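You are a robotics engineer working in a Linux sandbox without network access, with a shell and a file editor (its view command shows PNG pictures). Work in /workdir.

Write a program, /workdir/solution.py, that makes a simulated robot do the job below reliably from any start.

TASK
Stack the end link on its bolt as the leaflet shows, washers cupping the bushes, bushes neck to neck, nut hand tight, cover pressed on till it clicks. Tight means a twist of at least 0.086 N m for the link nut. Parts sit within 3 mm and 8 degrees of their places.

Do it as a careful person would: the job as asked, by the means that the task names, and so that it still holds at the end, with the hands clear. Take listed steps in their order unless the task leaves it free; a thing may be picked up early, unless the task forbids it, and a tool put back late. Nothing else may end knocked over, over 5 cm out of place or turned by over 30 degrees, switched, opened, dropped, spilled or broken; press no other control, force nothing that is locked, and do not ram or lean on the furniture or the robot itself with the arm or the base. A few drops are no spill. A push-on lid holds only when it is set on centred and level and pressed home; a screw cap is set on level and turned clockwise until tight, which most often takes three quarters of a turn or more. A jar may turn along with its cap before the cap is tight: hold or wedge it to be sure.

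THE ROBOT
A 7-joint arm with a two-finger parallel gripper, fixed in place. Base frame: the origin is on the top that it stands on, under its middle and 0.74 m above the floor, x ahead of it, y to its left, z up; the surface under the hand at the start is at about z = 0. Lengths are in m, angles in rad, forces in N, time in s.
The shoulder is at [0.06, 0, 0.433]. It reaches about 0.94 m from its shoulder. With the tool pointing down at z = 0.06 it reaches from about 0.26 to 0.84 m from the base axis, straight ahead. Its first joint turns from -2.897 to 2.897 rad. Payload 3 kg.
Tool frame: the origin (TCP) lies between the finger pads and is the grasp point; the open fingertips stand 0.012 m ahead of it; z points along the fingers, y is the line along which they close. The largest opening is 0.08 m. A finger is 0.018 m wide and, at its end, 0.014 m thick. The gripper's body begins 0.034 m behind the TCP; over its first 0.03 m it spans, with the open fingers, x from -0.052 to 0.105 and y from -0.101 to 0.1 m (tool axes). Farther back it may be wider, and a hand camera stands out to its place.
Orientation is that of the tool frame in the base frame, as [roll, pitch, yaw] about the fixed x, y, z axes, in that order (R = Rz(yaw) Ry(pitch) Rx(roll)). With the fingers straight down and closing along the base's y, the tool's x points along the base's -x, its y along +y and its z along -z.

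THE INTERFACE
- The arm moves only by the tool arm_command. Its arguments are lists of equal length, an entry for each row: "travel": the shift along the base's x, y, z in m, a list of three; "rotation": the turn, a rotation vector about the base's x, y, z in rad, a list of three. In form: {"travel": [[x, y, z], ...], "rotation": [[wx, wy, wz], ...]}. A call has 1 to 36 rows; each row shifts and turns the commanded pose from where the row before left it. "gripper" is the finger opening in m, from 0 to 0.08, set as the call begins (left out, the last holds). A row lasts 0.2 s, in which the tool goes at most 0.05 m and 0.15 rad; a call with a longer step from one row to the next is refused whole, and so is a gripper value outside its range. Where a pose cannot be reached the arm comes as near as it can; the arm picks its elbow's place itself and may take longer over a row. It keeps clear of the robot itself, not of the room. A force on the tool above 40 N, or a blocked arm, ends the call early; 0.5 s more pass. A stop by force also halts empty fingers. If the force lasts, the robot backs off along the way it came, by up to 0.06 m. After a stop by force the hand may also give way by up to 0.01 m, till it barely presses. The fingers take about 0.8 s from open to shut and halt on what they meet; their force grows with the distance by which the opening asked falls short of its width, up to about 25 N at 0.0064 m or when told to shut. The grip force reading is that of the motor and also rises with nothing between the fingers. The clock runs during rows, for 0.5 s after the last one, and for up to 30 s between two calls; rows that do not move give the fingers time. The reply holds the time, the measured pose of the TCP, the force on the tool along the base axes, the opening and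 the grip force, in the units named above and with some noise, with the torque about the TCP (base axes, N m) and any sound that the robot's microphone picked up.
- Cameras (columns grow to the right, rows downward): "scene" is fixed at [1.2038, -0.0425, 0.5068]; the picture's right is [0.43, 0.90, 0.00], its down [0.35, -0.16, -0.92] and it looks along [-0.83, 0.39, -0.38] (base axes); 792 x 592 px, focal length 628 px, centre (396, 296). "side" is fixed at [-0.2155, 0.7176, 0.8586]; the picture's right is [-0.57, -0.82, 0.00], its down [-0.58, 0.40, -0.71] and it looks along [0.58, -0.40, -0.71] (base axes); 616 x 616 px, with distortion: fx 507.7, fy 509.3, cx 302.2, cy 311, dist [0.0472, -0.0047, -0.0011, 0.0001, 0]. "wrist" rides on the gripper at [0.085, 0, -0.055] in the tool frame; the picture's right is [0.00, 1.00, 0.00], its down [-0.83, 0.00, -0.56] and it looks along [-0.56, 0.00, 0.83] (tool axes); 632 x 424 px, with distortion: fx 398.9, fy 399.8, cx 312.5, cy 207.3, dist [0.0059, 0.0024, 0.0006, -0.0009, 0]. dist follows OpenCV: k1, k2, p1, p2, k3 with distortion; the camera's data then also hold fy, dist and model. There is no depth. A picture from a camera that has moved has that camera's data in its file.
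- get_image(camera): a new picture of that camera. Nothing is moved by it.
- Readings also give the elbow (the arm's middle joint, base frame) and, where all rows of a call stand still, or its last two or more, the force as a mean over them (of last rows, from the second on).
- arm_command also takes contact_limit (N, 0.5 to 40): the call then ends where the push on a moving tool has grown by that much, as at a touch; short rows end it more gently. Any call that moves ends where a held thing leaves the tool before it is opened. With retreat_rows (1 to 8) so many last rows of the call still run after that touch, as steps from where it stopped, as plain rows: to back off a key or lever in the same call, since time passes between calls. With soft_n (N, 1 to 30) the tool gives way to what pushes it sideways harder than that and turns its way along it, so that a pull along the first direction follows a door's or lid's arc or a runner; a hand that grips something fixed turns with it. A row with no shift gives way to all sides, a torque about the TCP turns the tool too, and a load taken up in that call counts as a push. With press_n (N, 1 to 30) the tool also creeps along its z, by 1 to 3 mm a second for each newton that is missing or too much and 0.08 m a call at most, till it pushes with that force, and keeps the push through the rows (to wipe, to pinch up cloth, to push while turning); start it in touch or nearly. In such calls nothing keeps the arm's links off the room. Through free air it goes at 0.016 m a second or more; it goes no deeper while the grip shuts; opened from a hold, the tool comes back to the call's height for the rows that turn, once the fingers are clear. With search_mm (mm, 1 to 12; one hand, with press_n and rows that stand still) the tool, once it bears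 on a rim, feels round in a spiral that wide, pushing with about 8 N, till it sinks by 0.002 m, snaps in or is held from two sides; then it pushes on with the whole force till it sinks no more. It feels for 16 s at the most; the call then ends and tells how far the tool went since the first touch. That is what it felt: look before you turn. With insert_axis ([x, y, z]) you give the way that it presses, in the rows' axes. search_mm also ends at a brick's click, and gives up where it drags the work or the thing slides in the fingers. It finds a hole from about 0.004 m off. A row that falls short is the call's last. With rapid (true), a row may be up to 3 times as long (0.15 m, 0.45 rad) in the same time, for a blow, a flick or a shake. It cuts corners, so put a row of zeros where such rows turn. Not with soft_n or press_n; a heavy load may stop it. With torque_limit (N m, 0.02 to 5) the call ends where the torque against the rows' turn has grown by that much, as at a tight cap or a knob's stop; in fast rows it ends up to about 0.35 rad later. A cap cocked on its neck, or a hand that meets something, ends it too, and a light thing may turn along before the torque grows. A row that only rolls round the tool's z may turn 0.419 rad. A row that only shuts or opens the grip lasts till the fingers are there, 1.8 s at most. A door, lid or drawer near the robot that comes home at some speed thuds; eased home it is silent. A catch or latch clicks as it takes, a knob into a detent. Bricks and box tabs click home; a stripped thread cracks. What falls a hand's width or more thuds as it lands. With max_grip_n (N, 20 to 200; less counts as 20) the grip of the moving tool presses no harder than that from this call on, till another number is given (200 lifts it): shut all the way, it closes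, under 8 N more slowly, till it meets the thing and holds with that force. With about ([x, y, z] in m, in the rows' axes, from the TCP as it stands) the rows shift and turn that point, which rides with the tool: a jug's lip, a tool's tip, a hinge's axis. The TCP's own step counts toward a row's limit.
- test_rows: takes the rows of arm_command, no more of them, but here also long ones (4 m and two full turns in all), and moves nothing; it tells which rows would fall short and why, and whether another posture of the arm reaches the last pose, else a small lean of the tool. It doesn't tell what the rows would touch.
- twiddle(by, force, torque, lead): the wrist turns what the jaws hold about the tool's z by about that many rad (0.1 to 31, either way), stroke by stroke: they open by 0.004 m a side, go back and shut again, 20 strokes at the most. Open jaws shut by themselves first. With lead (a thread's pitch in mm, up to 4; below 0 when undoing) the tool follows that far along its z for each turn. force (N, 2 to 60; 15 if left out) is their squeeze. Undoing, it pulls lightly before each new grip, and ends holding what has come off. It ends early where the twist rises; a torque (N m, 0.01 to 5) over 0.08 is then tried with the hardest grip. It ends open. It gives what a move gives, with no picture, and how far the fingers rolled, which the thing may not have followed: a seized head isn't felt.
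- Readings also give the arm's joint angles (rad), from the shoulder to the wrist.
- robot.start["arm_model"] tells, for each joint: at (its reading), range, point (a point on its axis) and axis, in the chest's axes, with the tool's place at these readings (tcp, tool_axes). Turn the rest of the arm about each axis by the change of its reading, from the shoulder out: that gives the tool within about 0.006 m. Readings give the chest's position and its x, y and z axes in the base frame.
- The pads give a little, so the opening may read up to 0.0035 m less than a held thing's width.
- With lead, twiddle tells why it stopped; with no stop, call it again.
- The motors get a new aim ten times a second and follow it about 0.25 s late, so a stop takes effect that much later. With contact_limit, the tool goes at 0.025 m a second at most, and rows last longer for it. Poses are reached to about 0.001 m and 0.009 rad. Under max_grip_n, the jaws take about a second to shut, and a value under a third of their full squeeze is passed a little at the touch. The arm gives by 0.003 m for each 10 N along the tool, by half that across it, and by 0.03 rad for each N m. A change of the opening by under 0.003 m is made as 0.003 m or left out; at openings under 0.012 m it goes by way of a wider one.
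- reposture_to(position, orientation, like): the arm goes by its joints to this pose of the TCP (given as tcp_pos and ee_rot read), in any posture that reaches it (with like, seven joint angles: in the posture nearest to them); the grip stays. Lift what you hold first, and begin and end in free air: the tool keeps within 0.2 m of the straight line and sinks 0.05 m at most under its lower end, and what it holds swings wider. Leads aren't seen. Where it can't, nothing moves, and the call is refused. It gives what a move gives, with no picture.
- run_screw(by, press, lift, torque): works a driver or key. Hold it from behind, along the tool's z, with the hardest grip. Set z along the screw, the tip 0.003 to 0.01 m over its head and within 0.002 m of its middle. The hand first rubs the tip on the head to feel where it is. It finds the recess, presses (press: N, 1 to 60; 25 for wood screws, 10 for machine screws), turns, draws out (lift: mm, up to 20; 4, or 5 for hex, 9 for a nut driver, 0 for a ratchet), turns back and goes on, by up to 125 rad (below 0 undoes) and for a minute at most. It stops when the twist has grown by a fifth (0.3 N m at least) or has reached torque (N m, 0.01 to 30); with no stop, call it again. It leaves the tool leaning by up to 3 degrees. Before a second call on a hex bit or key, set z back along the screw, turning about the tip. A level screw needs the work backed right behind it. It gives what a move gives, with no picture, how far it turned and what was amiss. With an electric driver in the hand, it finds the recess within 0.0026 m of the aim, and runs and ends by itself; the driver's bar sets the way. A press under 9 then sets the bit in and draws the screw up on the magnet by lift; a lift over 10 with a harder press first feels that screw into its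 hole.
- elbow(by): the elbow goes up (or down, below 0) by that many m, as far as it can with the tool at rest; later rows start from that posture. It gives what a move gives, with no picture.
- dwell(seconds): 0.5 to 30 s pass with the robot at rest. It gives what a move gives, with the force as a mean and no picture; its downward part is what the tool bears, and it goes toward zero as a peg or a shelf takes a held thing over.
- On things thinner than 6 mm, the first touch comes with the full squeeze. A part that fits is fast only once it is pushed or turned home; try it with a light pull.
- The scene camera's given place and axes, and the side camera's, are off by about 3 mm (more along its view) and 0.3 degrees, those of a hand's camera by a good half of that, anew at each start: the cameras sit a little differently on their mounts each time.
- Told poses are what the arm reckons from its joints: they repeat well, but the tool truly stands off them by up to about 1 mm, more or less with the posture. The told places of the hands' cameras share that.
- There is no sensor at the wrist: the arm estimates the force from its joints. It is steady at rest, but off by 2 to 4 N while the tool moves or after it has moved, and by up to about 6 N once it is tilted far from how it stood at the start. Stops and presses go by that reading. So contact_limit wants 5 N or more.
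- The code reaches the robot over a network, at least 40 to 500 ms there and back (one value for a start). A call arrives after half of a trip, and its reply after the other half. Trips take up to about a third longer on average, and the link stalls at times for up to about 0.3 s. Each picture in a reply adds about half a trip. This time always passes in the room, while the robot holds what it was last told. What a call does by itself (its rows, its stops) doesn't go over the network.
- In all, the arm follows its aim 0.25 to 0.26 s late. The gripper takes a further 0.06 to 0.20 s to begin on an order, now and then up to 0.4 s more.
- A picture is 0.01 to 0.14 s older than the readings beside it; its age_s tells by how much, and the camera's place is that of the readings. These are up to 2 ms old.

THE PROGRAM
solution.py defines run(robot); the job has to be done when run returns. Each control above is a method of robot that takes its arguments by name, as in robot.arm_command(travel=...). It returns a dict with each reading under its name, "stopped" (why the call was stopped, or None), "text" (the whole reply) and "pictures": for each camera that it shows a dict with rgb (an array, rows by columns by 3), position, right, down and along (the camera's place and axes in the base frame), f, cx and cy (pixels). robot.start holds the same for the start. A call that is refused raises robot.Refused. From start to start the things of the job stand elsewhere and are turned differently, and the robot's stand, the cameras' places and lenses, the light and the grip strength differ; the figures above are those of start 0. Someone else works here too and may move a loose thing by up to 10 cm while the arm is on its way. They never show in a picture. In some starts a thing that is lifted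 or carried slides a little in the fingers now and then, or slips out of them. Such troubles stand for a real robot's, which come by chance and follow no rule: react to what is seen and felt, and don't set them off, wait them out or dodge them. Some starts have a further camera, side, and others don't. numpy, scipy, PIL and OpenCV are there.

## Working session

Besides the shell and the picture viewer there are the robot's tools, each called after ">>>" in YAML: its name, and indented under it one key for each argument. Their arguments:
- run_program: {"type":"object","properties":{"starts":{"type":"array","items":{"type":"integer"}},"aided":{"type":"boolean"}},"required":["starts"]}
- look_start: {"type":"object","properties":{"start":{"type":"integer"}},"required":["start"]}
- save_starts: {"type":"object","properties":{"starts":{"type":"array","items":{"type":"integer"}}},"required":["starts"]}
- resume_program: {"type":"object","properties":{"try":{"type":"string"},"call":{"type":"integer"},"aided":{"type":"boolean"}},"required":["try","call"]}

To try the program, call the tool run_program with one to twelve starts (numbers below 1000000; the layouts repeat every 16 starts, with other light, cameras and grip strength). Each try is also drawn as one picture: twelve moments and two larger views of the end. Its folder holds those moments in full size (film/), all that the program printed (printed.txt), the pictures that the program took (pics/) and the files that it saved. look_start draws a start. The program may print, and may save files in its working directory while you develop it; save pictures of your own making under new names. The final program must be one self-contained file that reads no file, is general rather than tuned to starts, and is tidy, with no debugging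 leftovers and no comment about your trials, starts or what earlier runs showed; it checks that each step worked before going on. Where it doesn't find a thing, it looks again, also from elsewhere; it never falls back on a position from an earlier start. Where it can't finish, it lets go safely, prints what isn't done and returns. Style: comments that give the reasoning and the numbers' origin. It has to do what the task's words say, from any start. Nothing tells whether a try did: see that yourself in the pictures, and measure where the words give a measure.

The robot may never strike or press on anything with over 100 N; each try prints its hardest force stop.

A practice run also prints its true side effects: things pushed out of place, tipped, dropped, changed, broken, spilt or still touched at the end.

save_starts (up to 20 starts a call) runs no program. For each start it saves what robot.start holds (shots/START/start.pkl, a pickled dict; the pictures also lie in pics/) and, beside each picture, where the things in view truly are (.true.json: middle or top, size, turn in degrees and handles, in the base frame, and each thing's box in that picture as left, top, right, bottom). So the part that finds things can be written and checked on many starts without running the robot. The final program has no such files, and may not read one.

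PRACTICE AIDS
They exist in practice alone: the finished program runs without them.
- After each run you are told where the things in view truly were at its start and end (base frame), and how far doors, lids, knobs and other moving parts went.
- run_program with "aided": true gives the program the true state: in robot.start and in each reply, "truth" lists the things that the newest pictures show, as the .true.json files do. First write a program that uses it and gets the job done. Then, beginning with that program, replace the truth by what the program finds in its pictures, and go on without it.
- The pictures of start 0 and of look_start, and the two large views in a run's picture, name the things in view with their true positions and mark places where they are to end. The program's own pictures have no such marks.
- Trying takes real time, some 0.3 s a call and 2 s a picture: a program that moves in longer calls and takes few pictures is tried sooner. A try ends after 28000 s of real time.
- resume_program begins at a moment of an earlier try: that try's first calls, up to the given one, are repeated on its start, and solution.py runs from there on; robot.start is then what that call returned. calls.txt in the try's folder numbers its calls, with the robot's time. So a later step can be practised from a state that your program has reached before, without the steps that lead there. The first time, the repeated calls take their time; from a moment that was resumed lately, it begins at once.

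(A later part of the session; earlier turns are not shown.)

View /workdir/dev/m.png

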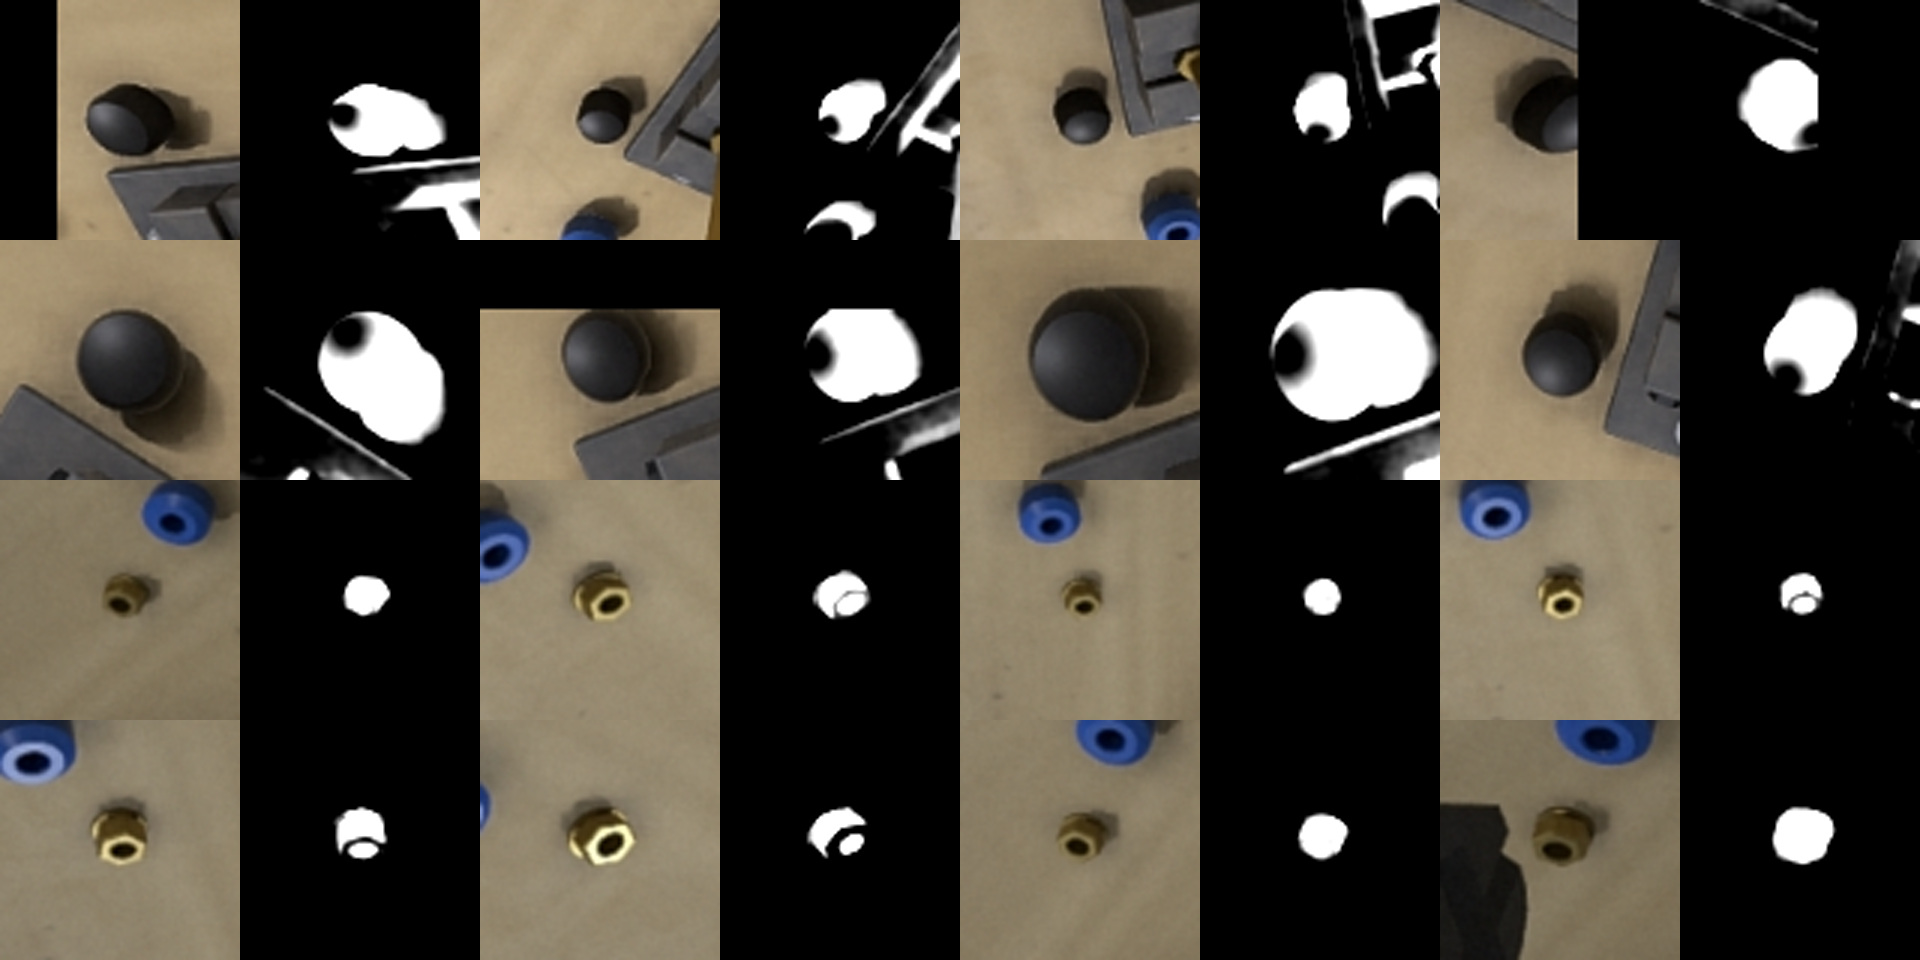

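```bash
cd /workdir; wc -l dev/src/*; cat dev/src/10_view.py dev/src/20_fit.py
```

```text
  129 dev/src/10_view.py
  171 dev/src/20_fit.py
  109 dev/src/30_find.py
  161 dev/src/35_parts.py
  139 dev/src/40_arm.py
  170 dev/src/50_plan.py
  326 dev/src/60_job.py
 1205 total
"""Stack a sway bar end link on its bolt, tighten the nut and press the cover on."""
import cv2
import numpy as np
from scipy.optimize import least_squares
from scipy.spatial.transform import Rotation

MM = 0.001
UP = np.array([0.0, 0.0, 1.0])
SHOULDER = np.array([0.06, 0.0, 0.433])

# Sizes of the kit, measured in wrist pictures and by touch.
BOLT_TOP, BOLT_RADIUS, BOLT_HEAD = 0.1785, 4.75 * MM, 0.034
BOARD_TOP, BOARD_HALF = 0.018, np.array([0.085, 0.06])
SHEET_LEAN, SHEET_HEIGHT = 0.47, 0.265   # the leaflets are 0.297 m sheets that reach 0.265 m high


def unit(v):
    return v / np.linalg.norm(v, axis=-1, keepdims=True)


def heading(angle):
    """Level unit vector(s) at this angle from the base's x."""
    return np.stack([np.cos(angle), np.sin(angle), np.zeros_like(angle, float)], -1)


def at_height(place, z):
    return np.array([place[0], place[1], z])


def turn(vector):
    return Rotation.from_rotvec(vector).as_matrix()


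def grid(*axes):
    """All combinations of the values on the axes, one to a row."""
    return np.stack(np.meshgrid(*axes, indexing="ij"), -1).reshape(-1, len(axes))


def ramp(value, low, high):
    return np.clip((value - low) / (high - low), 0, 1)


def sample(image, pixels):
    """Bilinear values of an image at pixel places given in an array of any shape."""
    flat = np.asarray(pixels, np.float32).reshape(-1, 2)
    padded = np.zeros((-(-len(flat) // 1024) * 1024, 2), np.float32)   # remap takes no long rows
    padded[:len(flat)] = flat
    out = cv2.remap(image, padded.reshape(-1, 1024, 2), None, cv2.INTER_LINEAR,
                    borderMode=cv2.BORDER_REPLICATE)
    return out.reshape(len(padded), -1)[:len(flat)].reshape(np.shape(pixels)[:-1] + image.shape[2:])


# ---------------------------------------------------------------- pictures

class View:
    """A wrist picture with its camera."""

    def __init__(self, picture, covers):
        """covers are the sets of points whose hulls hide the scene: the fingers and what they hold."""
        self.rgb = picture["rgb"]
        self.told_eye = np.array(picture["position"], float)
        self.told_axes = Rotation.from_matrix([picture[k] for k in ("right", "down", "along")]).as_matrix()
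        self.matrix = np.array([[picture["f"], 0, picture["cx"]],
                                [0, picture.get("fy", picture["f"]), picture["cy"]], [0, 0, 1.0]])
        self.dist = np.array(picture.get("dist", np.zeros(5)), float)
        self.smooth = cv2.GaussianBlur(self.rgb.astype(np.float32), (0, 0), 0.8)
        # Log ratios of the channels don't change with brightness, and a colour cast only shifts them.
        log = np.log(self.smooth + 4)
        self.light, self.red, self.yellow = log.mean(2), log[..., 0] - log[..., 1], log[..., 1] - log[..., 2]
        self.correct(np.zeros(6))
        covered = np.pad(np.zeros(np.subtract(self.light.shape, 2), np.uint8), 1, constant_values=1)
        for points in covers:
            cv2.fillConvexPoly(covered, cv2.convexHull(self.project(points).astype(np.int32)), 1)
        self.open = 1.0 - cv2.dilate(covered, np.ones((5, 5), np.uint8)).astype(np.float32)

    def correct(self, mount):
        """Apply the mount's error: a shift and a turn, in the camera's own axes."""
        self.eye = self.told_eye + mount[:3] @ self.told_axes
        self.axes = turn(mount[3:]) @ self.told_axes

    def project(self, points):
        local = (np.asarray(points) - self.eye) @ self.axes.T
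        depth = np.maximum(local[..., 2], 0.01)
        x, y = np.clip(local[..., 0] / depth, -3, 3), np.clip(local[..., 1] / depth, -3, 3)
        k1, k2, p1, p2, k3 = self.dist
        r2 = x * x + y * y
        gain = 1 + r2 * (k1 + r2 * (k2 + r2 * k3))
        bent = np.stack([x * gain + 2 * p1 * x * y + p2 * (r2 + 2 * x * x),
                         y * gain + p1 * (r2 + 2 * y * y) + 2 * p2 * x * y], -1)
        return bent * np.diag(self.matrix)[:2] + self.matrix[:2, 2]

    def rays(self, pixels):
        flat = cv2.undistortPoints(np.array(pixels, float).reshape(-1, 1, 2), self.matrix, self.dist)[:, 0]
        return unit(np.c_[flat, np.ones(len(flat))] @ self.axes)

    def on_level(self, pixels, z):
        """Where the rays of these pixels come down to the height z (far away if they never do)."""
        rays = self.rays(pixels)
        return self.eye + rays * ((z - self.eye[2]) / np.minimum(rays[:, 2:], -0.01))

    def shows(self, pixels):
        return sample(self.open, pixels) > 0.5

    def classify(self, wood):
        """Soft masks of the materials, from their colours against that of the table's wood.

        Against the wood, yellow is about -0.9 on the bushes, -0.3 on steel and paper, up to +0.1 in
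        shadows and +0.2 to +0.4 on brass; the washer board is as yellow as dull brass, but 0.12
        redder. The black parts are at least 0.7 darker than what lies round them.
        """
        red, yellow = self.red - wood[0], self.yellow - wood[1]
        around = cv2.morphologyEx(self.light, cv2.MORPH_CLOSE, np.ones((91, 91), np.uint8))
        blue = ramp(-yellow, 0.42, 0.62)
        black = ramp(around - self.light, 0.55, 0.95) * (1 - blue)
        self.brassiness = yellow - np.maximum(red, 0)
        self.masks = {
            "blue": blue,
            "black": black,
            "brass": ramp(self.brassiness, 0.06, 0.16),
            "steel": ramp(-yellow, 0.06, 0.18) * (1 - blue),
            "wood": ramp(yellow, -0.16, -0.08),
            "board": ramp(red, 0.05, 0.1) * ramp(yellow, 0, 0.06),
        }


def wood_colour(views):
    """The table fills most of what is yellowish in the pictures (grey is near 0, wood near 0.25)."""
    colours = np.concatenate([np.dstack([v.red, v.yellow])[v.open > 0][::13] for v in views])
    return np.median(colours[colours[:, 1] > 0.5 * np.percentile(colours[:, 1], 85)], axis=0)


# ---------------------------------------------------------------- shapes and their fit to pictures

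class Shape:
    """A part that is round about its own z axis, with its origin half way up.

    profile is its half section: corners (radius, z) in mm, out along the foot and back along the top.
    Above the height hexagon its outside has six flats, and radius is half the width across them.
    width is the opening that holding it reads, grip how far along its axis the TCP takes it.
    handicap makes up for a top whose creases are fainter than those of the foot.
    """

    def __init__(self, name, material, profile, width=0.0, grip=0.0, hexagon=np.inf, hidden_below=-1.0, handicap=0.0):
        self.name, self.material, self.width, self.grip, self.handicap = name, material, width, grip, handicap
        profile = np.array(profile, float)
        self.radius, self.height = MM * profile.max(0)
        self.hexagon, self.hidden_below = MM * hexagon - self.height / 2, MM * hidden_below - self.height / 2
        rings = MM * (profile[:, :1, None] * heading(np.arange(48) * np.pi / 24) + profile[:, 1:, None] * UP)
        rings -= self.height / 2 * UP
        rings[..., :2] /= self.flattening(rings)[..., None]
        self.corners = rings.reshape(-1, 3)
        # Where the profile bends by 25 degrees or more, the shading breaks and a crease shows.
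        sides = unit(np.roll(profile, -1, 0) - profile)
        sharp = (np.sum(sides * np.roll(sides, 1, 0), 1) < 0.9) & (profile[:, 0] > 0)
        self.ring_points = rings[sharp, 1::2].reshape(-1, 3)
        self.ring_tangents = unit(np.roll(rings, -1, 1) - np.roll(rings, 1, 1) + 1e-12)[sharp, 1::2].reshape(-1, 3)
        # The section, mirrored and with a margin, as a map of depths with 10 cells to the mm.
        solid = np.zeros((int(1e4 * self.height) + 40, 400), np.uint8)
        cv2.fillPoly(solid, [np.int32(np.round(10 * profile * [side, 1] + [200, 20])) for side in (-1, 1)], 1)
        self.depths = 0.1 * MM * (cv2.distanceTransform(solid, cv2.DIST_L2, 3) - cv2.distanceTransform(1 - solid, cv2.DIST_L2, 3))

    def flattening(self, points):
        """The factor that brings points of the hexagon onto its inner circle; 1 elsewhere and in the bore."""
        angle = np.arctan2(points[..., 1], points[..., 0]) % (np.pi / 3) - np.pi / 6
        return np.where((points[..., 2] > self.hexagon) & (np.hypot(points[..., 0], points[..., 1]) > 6.5 * MM), np.cos(angle), 1)

    def depth(self, points):
        """How far inside the material these points are."""
        radius = np.hypot(points[..., 0], points[..., 1]) * self.flattening(points)
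        return sample(self.depths, 1e4 * np.stack([radius, points[..., 2] + self.height / 2], -1) + [200, 20])

    def outline(self, view, position, axes, count=60):
        """Points spread evenly round the hull that the view has of it, and the hull's direction there."""
        pixels = view.project(position + self.corners @ axes.T)
        loop = cv2.convexHull(pixels.astype(np.float32), returnPoints=False)[:, 0]
        loop = np.r_[loop, loop[0]]
        length = np.r_[0, np.cumsum(np.linalg.norm(np.diff(pixels[loop], axis=0), axis=1) + 1e-6)]
        marks = np.interp(np.arange(count) * length[-1] / count, length, np.arange(len(loop)))
        first, second = self.corners[loop[marks.astype(int)]], self.corners[loop[marks.astype(int) + 1]]
        return first + (marks % 1)[:, None] * (second - first), unit(second - first + 1e-9)

    def creases(self, view, position, axes):
        """The points of its creases that its own body doesn't hide, and their directions."""
        toward = unit((view.eye - position) @ axes - self.ring_points)
        steps = MM * np.r_[0.5, 1, 1.5, 2:10, 10:40:2]
        clear = self.depth(self.ring_points[:, None] + steps[:, None] * toward[:, None]).max(1) < 0.15 * MM
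        return self.ring_points[clear], self.ring_tangents[clear]


class Edges:
    """A shape's edge points, each with the likeliest edge of the picture within reach pixels."""

    def __init__(self, view, shape, position, axes, reach, creases=True):
        points, tangents = shape.outline(view, position, axes)
        count = len(points)
        if creases:
            points, tangents = np.concatenate([(points, tangents), shape.creases(view, position, axes)], 1)
        pixels = view.project(position + points @ axes.T)
        along = unit(view.project(position + (points + 0.1 * MM * tangents) @ axes.T) - pixels + 1e-9)
        normals, outer = np.c_[along[:, 1], -along[:, 0]], np.arange(len(points)) < count   # outward, as the hull runs anticlockwise
        # The hull isn't an edge where it bridges a hollow, and a crease next to the hull is lost in it.
        inward = np.sum((pixels[:count] - pixels[:, None]) * normals[:count], 2).min(1)
        keep = np.where(outer, shape.depth(points) > -0.25 * MM, inward > 2) & (points[:, 2] > shape.hidden_below)
        self.view, self.hull = view, pixels[:count]
        self.points, self.outer, self.normals, pixels = points[keep], outer[keep], normals[keep], pixels[keep]

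        offsets = np.arange(-reach - 2.5, reach + 2.51, 0.5)
        lines = pixels[:, None] + offsets[:, None] * self.normals[:, None]
        colour, mask = sample(view.smooth, lines), sample(view.masks[shape.material], lines)
        step = np.linalg.norm(colour[:, 6:-2] - colour[:, 2:-6], axis=2)    # change over 2 px
        leaves = np.clip(mask[:, :-8] - mask[:, 8:], 0, 1)                  # the material ends here
        worth = np.sqrt(step) * np.where(self.outer[:, None], 0.3 + leaves, 1) * np.exp(-0.5 * (offsets[4:-4] / reach) ** 2)
        before, middle, after = step[:, :-2], step[:, 1:-1], step[:, 2:]
        worth = worth[:, 1:-1] * ((middle >= before) & (middle > after))
        peak = np.arange(len(pixels)), np.argmax(worth, 1)
        fine = 0.25 * (after - before)[peak] / np.maximum((2 * middle - before - after)[peak], 1e-6)
        self.found = pixels + self.normals * (offsets[5:-5][peak[1]] + np.clip(fine, -0.5, 0.5))[:, None]
        self.seen = view.shows(pixels)
        # The grain makes steps of up to about 3 grey levels.
        self.strength = self.seen * (worth[peak] > 0) * ramp(middle[peak], 2, 12)

    def errors(self, position, axes, bias):
        """In pixels; bias is how much wider than life the outline shows."""
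        return np.sum((self.view.project(position + self.points @ axes.T) - self.found) * self.normals, 1) + bias * self.outer

    def likeness(self, position, axes):
        """Within the outline, the correlation of the picture's steps with nearness to the shape's edges."""
        middle, spacing = self.hull.mean(0), np.ptp(self.hull, axis=0).max() / 20
        spots = (middle + (self.hull[::2] - middle) * np.linspace(0.1, 0.92, 30)[:, None, None]).reshape(-1, 2)
        spots = spots[self.view.shows(spots)]
        if len(spots) < 100 or not len(self.points):
            return 0.0
        steps = [sample(self.view.smooth, spots + d) - sample(self.view.smooth, spots - d) for d in np.eye(2)]
        off = spots[:, None] - self.view.project(position + self.points @ axes.T)
        across, along = np.sum(off * self.normals, 2), np.sum(off * self.normals[:, ::-1] * [1, -1], 2)
        near = np.exp(-0.5 * ((across / 1.3) ** 2 + (along / spacing) ** 4).min(1))
        return np.nan_to_num(np.corrcoef(near, np.sum(np.square(steps), (0, 2)) ** 0.25)[0, 1])


class Fit:
    """The pose of a shape that suits the edges in some views best.

    spread holds how far the guess may be off: three shifts and three turns, along the columns of
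    frame and about pivot. With mount_spread the error of the camera's mount is fitted too. score is
    the share of the shape's outline that the pictures bear out. merit adds that of its creases and
    the likeness within; it is about 2 for the true pose, and 0.3 or more less for the part upside down.
    """

    def __init__(self, views, shape, position, spread, axes=np.eye(3), frame=np.eye(3), pivot=None,
                 reaches=(10, 5, 3, 2), mount_spread=None):
        sigma = np.r_[spread, 0.3, np.zeros(6) if mount_spread is None else mount_spread]
        free = np.eye(13)[sigma > 0]
        self.shape, pivot = shape, position if pivot is None else pivot

        def take(x):
            x = x * sigma
            rotation = turn(frame @ x[3:6])
            self.position, self.axes = pivot + frame @ x[:3] + rotation @ (position - pivot), rotation @ axes
            self.bias, self.mount = x[6], x[7:]
            if mount_spread is not None:
                for view in views:
                    view.correct(self.mount)

        def errors(x):
            take(x)
            return np.concatenate([e.errors(self.position, self.axes, self.bias) for e in edges])

        x = np.zeros(13)
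        for reach in reaches:
            take(x)
            # Creases lie close together, so they are matched only once the outline sits.
            edges = [Edges(view, shape, self.position, self.axes, reach, creases=reach <= 3) for view in views]
            strength = np.concatenate([e.strength for e in edges])
            slopes = (np.array([errors(x + 1e-3 * d) for d in free]) - errors(x)) / 1e-3
            for _ in range(4):
                # Neighbouring points err together, so each counts as if it were 1.2 px uncertain.
                misfit = errors(x)
                weighted = slopes * strength / (1 + (misfit / (0.3 * reach)) ** 2) / 1.2 ** 2
                x -= np.linalg.solve(weighted @ slopes.T + np.eye(len(free)), weighted @ misfit + free @ x) @ free
        borne_out = strength * np.exp(-0.5 * (errors(x) / 0.6) ** 2)
        seen, outer = np.concatenate([(e.seen, e.outer) for e in edges], 1)
        self.score = borne_out[outer].sum() / max(seen[outer].sum(), 20)
        facing = [self.axes[:, 2] @ unit(view.eye - self.position) for view in views]
        self.merit = (self.score + borne_out[~outer].sum() / max(seen[~outer].sum(), 10) + shape.handicap * np.mean(facing)
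                      + np.mean([e.likeness(self.position, self.axes) for e in edges]))
        self.edges = edges  #D


# The kit's sections, fitted to close wrist pictures. The washer is drawn cup up, the bush neck up.
BOLT = Shape("bolt", "brass", [(0, 0), (4.3, 0), (4.75, 125), (4.75, 176), (3.75, 178.5), (0, 178.5)], hidden_below=50)
WASHER = Shape("washer", "steel", [(5.5, 0), (11, 0), (15.95, 3.5), (15.95, 5.5), (11, 2), (5.5, 2)], 0.0306, 1.75 * MM)
BUSH = Shape("bush", "blue", [(5.4, 1), (6.2, 0), (10.3, 0), (14.9, 3.85), (14.9, 15), (13.9, 16), (8.95, 16), (8.95, 18.3),
                              (8.4, 19), (6.2, 19), (5.4, 18)], 0.0294, handicap=0.15)
SPACER = Shape("spacer", "black", [(5.5, 0), (8.8, 0), (9.4, 0.6), (9.4, 49.4), (8.8, 50), (5.5, 50)], 0.0189, 15 * MM)
NUT = Shape("nut", "brass", [(5.15, 0), (10.4, 0), (10.4, 1.6), (8.5, 2.7), (8.5, 10), (7.5, 11), (5.15, 11)], 0.0166, MM, 2.5)
COVER = Shape("cover", "black", [(10.5, 0), (12.7, 0), (12.7, 11.3), (10.9, 15), (6, 16.8), (0, 17.4), (0, 15), (10.5, 11)], 0.025)

# The leaflet's order: each part, whether its axis points up or down (0: either), and the height of its seat.
STACK = [(WASHER, 1, 0.034), (BUSH, 1, 0.036), (BUSH, -1, 0.055), (WASHER, -1, 0.0705), (SPACER, 0, 0.076),
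         (WASHER, 1, 0.126), (BUSH, 1, 0.128), (BUSH, -1, 0.147), (WASHER, -1, 0.1625), (NUT, 1, 0.168), (COVER, 1, 0.170)]
```

```bash
cd /workdir; cat dev/src/30_find.py dev/src/35_parts.py
```

```text
# ---------------------------------------------------------------- the bolt

def shaft_scores(view, places, lowest=0.045):
    """For each place, the share of an upright shaft there that is brass between duller flanks."""
    heights = np.linspace(lowest, BOLT_TOP - 0.003, 14)
    axis = np.c_[places, np.zeros(len(places))][:, None] + heights[:, None] * UP
    side = 2.2 * BOLT_RADIUS * unit(np.cross(axis - view.eye, UP) + 1e-9)
    pixels = view.project(axis)
    middle, left, right = (sample(view.brassiness, view.project(axis + k * side)) for k in (0, -1, 1))
    good = ramp(np.minimum(middle, middle - np.maximum(left, right)), 0.03, 0.12)
    return (good * view.shows(pixels)).mean(1)


def find_bolt(views):
    """The place where at least two views agree on an upright brass shaft, or None."""
    guesses = []
    for view in views:
        rows, columns = np.nonzero(view.masks["brass"] * view.open > 0.9)
        pixels = np.c_[columns, rows][::len(rows) // 1500 + 1]
        if len(pixels):
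            places = view.on_level(pixels, 0.11)[:, :2]   # as if each were half way up the shaft
            guesses.extend(places[np.argsort(-shaft_scores(view, places))[:40]])
    if not guesses:
        return None
    places = np.array(guesses)
    for step in (3 * MM, 1 * MM, None):
        scores = np.array([shaft_scores(view, places) for view in views])
        best = np.argmax(scores.sum(0))
        if step:
            places = places[best] + step * grid(range(-6, 7), range(-6, 7))
    return places[best] if np.sum(scores[:, best] > 0.45) >= 2 and scores[:, best].max() > 0.7 else None


def vice_angle(views, bolt):
    """The direction of the vice's 0.12 by 0.064 m foot plate: where its two ends hide the wood."""
    angles = np.radians(np.arange(0, 180, 1.5))
    ends = grid([-0.058, -0.05, -0.04, 0.04, 0.05, 0.058], [-0.031, -0.025, -0.012, 0.012, 0.025, 0.031])
    points = (at_height(bolt, 0.01) + ends[:, :1, None] * heading(angles)
              + ends[:, 1:, None] * heading(angles + np.pi / 2))
    wood = 0
    for view in views:
        pixels = view.project(points)
        wood = wood + np.where(view.shows(pixels), sample(view.masks["wood"], pixels), 0.5).sum(0)
    return angles[np.argmin(wood)]


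# ---------------------------------------------------------------- the leaflets

def printed_points(views):
    """Points in space from SIFT features that two views share."""
    sift = cv2.SIFT_create(1200, contrastThreshold=0.03)
    features = []
    for view in views:
        grey = cv2.normalize(cv2.cvtColor(view.rgb, cv2.COLOR_RGB2GRAY), None, 0, 255, cv2.NORM_MINMAX)
        mask = ((cv2.blur(view.masks["wood"], (9, 9)) < 0.3) * view.open).astype(np.uint8)
        keys, descriptors = sift.detectAndCompute(grey, mask)
        if len(keys) > 5:
            features.append((view.eye, view.rays([k.pt for k in keys]), descriptors))
    points = [np.zeros((0, 3))]
    for i, (eye_a, rays_a, words_a) in enumerate(features):
        for eye_b, rays_b, words_b in features[:i]:
            pairs = np.array([(m.queryIdx, m.trainIdx) for m, n in cv2.BFMatcher().knnMatch(words_a, words_b, k=2)
                              if m.distance < 0.8 * n.distance], int).reshape(-1, 2)
            a, b, base = rays_a[pairs[:, 0]], rays_b[pairs[:, 1]], eye_b - eye_a
            cos = np.sum(a * b, 1)
            sin2 = np.maximum(1 - cos ** 2, 1e-9)
            along_a, along_b = (a @ base - cos * (b @ base)) / sin2, (cos * (a @ base) - b @ base) / sin2
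            on_a, on_b = eye_a + a * along_a[:, None], eye_b + b * along_b[:, None]
            # The rays have to meet, in front of both cameras, and at 6 degrees or more to tell the depth.
            good = (np.linalg.norm(on_a - on_b, axis=1) < 3 * MM) & (sin2 > 0.01) & (np.minimum(along_a, along_b) > 0.08)
            points.append((on_a + on_b)[good] / 2)
    return np.concatenate(points)


def find_sheets(views, bolt):
    """The leaflets, each as the two ends of its foot line and the level direction it leans back in."""
    points = printed_points(views)
    distance = np.linalg.norm(points[:, :2] - bolt[:2], axis=1)
    points = points[(points[:, 2] > 0.015) & (points[:, 2] < 0.27) & (distance > 0.08) & (distance < 0.8)
                    & (np.linalg.norm(points[:, :2] - SHOULDER[:2], axis=1) > 0.2)]
    points = points[np.unique(np.round(points / (4 * MM)), axis=0, return_index=True)[1]]
    sheets, backs = [], heading(np.radians(np.arange(0, 360, 1.0)))
    while len(points) >= 15 and len(sheets) < 4:
        # Vote for the direction and the distance of the foot line; a sheet leans away from the bolt.
        feet = (points - at_height(bolt, 0)) @ backs.T - points[:, 2:] * np.tan(SHEET_LEAN)
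        distances = np.arange(0.08, 0.7, 2 * MM)
        votes = np.array([np.sum(np.abs(feet - d) < 4 * MM, 0) for d in distances])
        row, column = np.unravel_index(np.argmax(votes), votes.shape)
        back, across = backs[column], np.cross(UP, backs[column])
        off, places = np.abs(feet[:, column] - distances[row]), points @ across
        # The print has no gap of 0.05 m within a sheet; keep the longest run.
        line = np.sort(places[off < 5 * MM])
        run = max(np.split(line, np.nonzero(np.diff(line) > 0.05)[0] + 1), key=len)
        if len(run) < 15:
            break
        within = (places > run[0] - 0.03) & (places < run[-1] + 0.03)
        # Where any view sees wood through the plane, there is no sheet; that gives its true ends.
        marks = np.arange(run[0] - 0.12, run[-1] + 0.12, 2 * MM)
        feet = back * (distances[row] + bolt @ back) + np.outer(marks, across)
        patch = feet[:, None] + np.outer([0.012, 0.025, 0.04, 0.06], UP + back * np.tan(SHEET_LEAN))
        wood = [(sample(view.masks["wood"] * view.open, view.project(patch))).mean(1) for view in views]
        solid = np.nonzero(np.max(wood, 0) < 0.6)[0]
        solid = feet[max(np.split(solid, np.nonzero(np.diff(solid) > 15)[0] + 1), key=len)]
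        if len(solid) > 40:   # 0.08 m, half the narrow leaflet
            sheets.append((solid[0], solid[-1], back))
        points = points[~(within & (off < 0.03))]
    return sheets


# ---------------------------------------------------------------- the board and the loose parts

CELL = 4 * MM
PEG_MIDDLE = 0.0313   # a washer's middle on its peg, to within 2 mm either way up
FLIP = np.diag([1.0, -1, -1])


def overhead(views, bolt, z, material):
    """A map of the level z within 0.52 m of the bolt: its points, and the share of the material seen at each."""
    cells = np.arange(-130, 131) * CELL
    points = (at_height(bolt, z) + grid(cells, cells, [0])).reshape(len(cells), -1, 3)
    total, count = 0, 0.01
    for view in views:
        pixels = view.project(points)
        shown = view.shows(pixels)
        total, count = total + shown * sample(view.masks[material], pixels), count + shown
    return points, np.float32(total / count)


def find_board(views, bolt):
    """The middle and the axes of the washer board: the reddest 0.17 by 0.12 m patch of wood."""
    points, red = overhead(views, bolt, BOARD_TOP, "board")
    near, angles = grid(*[np.arange(-31, 32) * CELL] * 2, [0]), np.radians(np.arange(0, 180, 3))
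    sums = []
    for angle in angles:
        beyond = np.max(np.abs(near @ turn(angle * UP))[:, :2] - BOARD_HALF, 1)
        kernel = np.where(beyond < 0, 1.0, -1.0 * (beyond < 0.02))
        sums.append(cv2.filter2D(red, -1, kernel.reshape(63, 63), borderType=cv2.BORDER_CONSTANT))
    best, row, column = np.unravel_index(np.argmax(sums), np.shape(sums))
    return points[row, column], turn(angles[best] * UP)


def on_board(board, place):
    middle, axes = board
    return np.all(np.abs((place - middle) @ axes)[:2] < BOARD_HALF)


def likely_places(views, bolt, material, z, size):
    """Where the views agree on a patch of the material of about this radius at the height z, the best first."""
    points, share = overhead(views, bolt, z, material)
    distance = np.linalg.norm(grid(*[np.arange(-12, 13) * CELL] * 2), axis=1).reshape(25, 25)
    disc, ring = distance < 0.8 * size, np.abs(distance - 1.3 * size - CELL) < CELL
    contrast = cv2.filter2D(share, -1, disc / disc.sum() - ring / ring.sum())
    peaks = (contrast == cv2.dilate(contrast, np.ones((5, 5)))) & (contrast > 0.2)
    peaks &= np.linalg.norm(points[..., :2] - bolt[:2], axis=2) > 0.02
    return points[peaks][np.argsort(-contrast[peaks])]


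def shares(view, shape, position, axes):
    """The shape's material inside its outline and just outside, and wood inside and farther out.

    None if the view doesn't show the place.
    """
    if not view.shows(view.project(position)):
        return None
    rim = view.project(position + shape.outline(view, position, axes, 24)[0] @ axes.T)
    if view.shows(rim).mean() < 0.7:
        return None
    out = rim - rim.mean(0)
    out = unit(out) * np.linalg.norm(out, axis=1).min()
    inside, own, wood = [rim - 0.2 * out, rim - 0.45 * out], view.masks[shape.material], view.masks["wood"]
    return (sample(own, inside).mean(), sample(own, rim + 0.35 * out).mean(),
            sample(wood, inside).mean(), sample(wood, rim + 0.7 * out).mean())


def blob_score(view, shape, position, axes):
    """How well the shape's material fills its outline and ends there, with wood round it (0 to 1, or None)."""
    found = shares(view, shape, position, axes)
    return found and max(found[0] - found[1], 0) * ramp(found[3], 0.15, 0.5)


def pointing(direction):
    """Axes whose z is this direction."""
    return Rotation.align_vectors([direction], [UP])[0].as_matrix()


class Part:
    """A loose part as it was last seen: its middle, its axes, and how sure its finding is (0 to 1)."""

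    def __init__(self, shape, position, axes=np.eye(3)):
        self.shape, self.position, self.axes = shape, position, axes
        self.score, self.merit, self.inspected, self.bad_routes = 0.0, 0.0, False, []

    @property
    def upright(self):
        return abs(self.axes[2, 2]) > 0.9999

    @property
    def floor(self):
        """The height of what it lies on or over."""
        lowest = self.position[2] + np.min(self.shape.corners @ self.axes[2])
        return BOARD_TOP if lowest > BOARD_TOP - 0.004 else 0.0

    def top(self, way):
        """The direction of the end that has to come out on top."""
        return self.axes[:, 2] * (way or np.copysign(1, self.axes[2, 2]))

    def measure(self, views, spread, reaches, guesses=None):
        """Fit it with each guess at its axes (else as it lies and upside down), and keep the best."""
        tilt = 0.15 if guesses or not self.upright else 0.0
        # A hexagon repeats after 60 degrees; three first guesses leave it 10 degrees off at most.
        spins, spin = ((0, 0.35, 0.7), 0.2) if self.shape is NUT else ((0,), 0.0)
        guesses = guesses or [axes @ turn(angle * UP) for axes in (self.axes, self.axes @ FLIP) for angle in spins]
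        best = max((Fit(views, self.shape, self.position, [spread] * 3 + [tilt, tilt, spin], axes, frame=axes, reaches=reaches)
                    for axes in guesses), key=lambda fit: fit.merit)
        self.position, self.axes, self.merit = best.position, best.axes, best.merit
        if abs(self.axes[2, 2]) > 0.99:   # within 8 degrees of upright, it stands on its face
            self.axes = turn(np.cross(self.top(0), UP) / np.sinc(np.arccos(min(abs(self.axes[2, 2]), 1)) / np.pi)) @ self.axes
        return best.score

    def rate(self, views):
        """Other things hide a part in some views, so the worse half of them is left out."""
        scores = [blob_score(view, self.shape, self.position, self.axes) for view in views]
        scores = sorted((score for score in scores if score is not None), reverse=True)
        self.score = np.mean((scores + [0, 0])[:max(len(scores) // 2, min(len(views), 2))])

    def is_gone(self, view):
        """Whether the view shows bare wood in its place."""
        found = shares(view, self.shape, self.position, self.axes)
        return found is not None and found[0] < 0.15 and found[2] > 0.8


# First guesses for a fallen part: on either face, aslant and on its side, 30 to 45 degrees apart.
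ANY_WAY = [turn(tilt * heading(2 * np.pi * k / count)) for tilt, count in
           ((0, 1), (0.6, 8), (np.pi / 2, 12), (np.pi - 0.6, 8), (np.pi, 1)) for k in range(count)]


def part_at(views, shape, place, guesses=None):
    """The part that the six nearest views show at about this place; its score is 0 if there is none."""
    part = Part(shape, place)
    scores = [max(blob_score(view, shape, place, axes) or 0 for axes in (guesses or [part.axes])[::3]) for view in views]
    showing = sorted((view for view, score in zip(views, scores) if score > 0.1), key=lambda view: np.linalg.norm(view.eye - place))
    if max(scores) > 0.3:
        # One view can't tell the depth; it is then kept near the first guess.
        part.measure(showing[:6], (4 if len(showing) > 1 else 2) * MM, (12, 6, 3, 2), guesses)
        part.rate(views)
    return part


def find_parts(views, bolt, board, fallen=None):
    """All that looks like a part as it is laid out, or like a part of the shape fallen in any pose."""
    found = []
    for shape in (WASHER, BUSH, SPACER, NUT, COVER):
        z = PEG_MIDDLE if shape is WASHER else shape.height / 2
        found += [part_at(views, shape, place) for place in likely_places(views, bolt, shape.material, z, shape.radius)
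                  if on_board(board, place) == (shape is WASHER)]
    if fallen:
        size, tried = np.hypot(fallen.radius, fallen.height / 2), []
        for z in (0.009, 0.009 + BOARD_TOP):
            for place in likely_places(views, bolt, fallen.material, z, size):
                if (z < BOARD_TOP or on_board(board, place)) and all(np.linalg.norm(place - other) > 0.01 for other in tried):
                    found.append(part_at(views, fallen, place, ANY_WAY))
                    found[-1].merit -= 0.1   # its freedom to tilt gains about that much by itself
                    tried += [place, found[-1].position]
    parts = []
    for part in sorted(found, key=lambda part: -part.score - 0.5 * part.merit):
        if part.score > 0.4 and all(np.linalg.norm(part.position - other.position) > 0.015 for other in parts):
            parts.append(part)
    return parts
```

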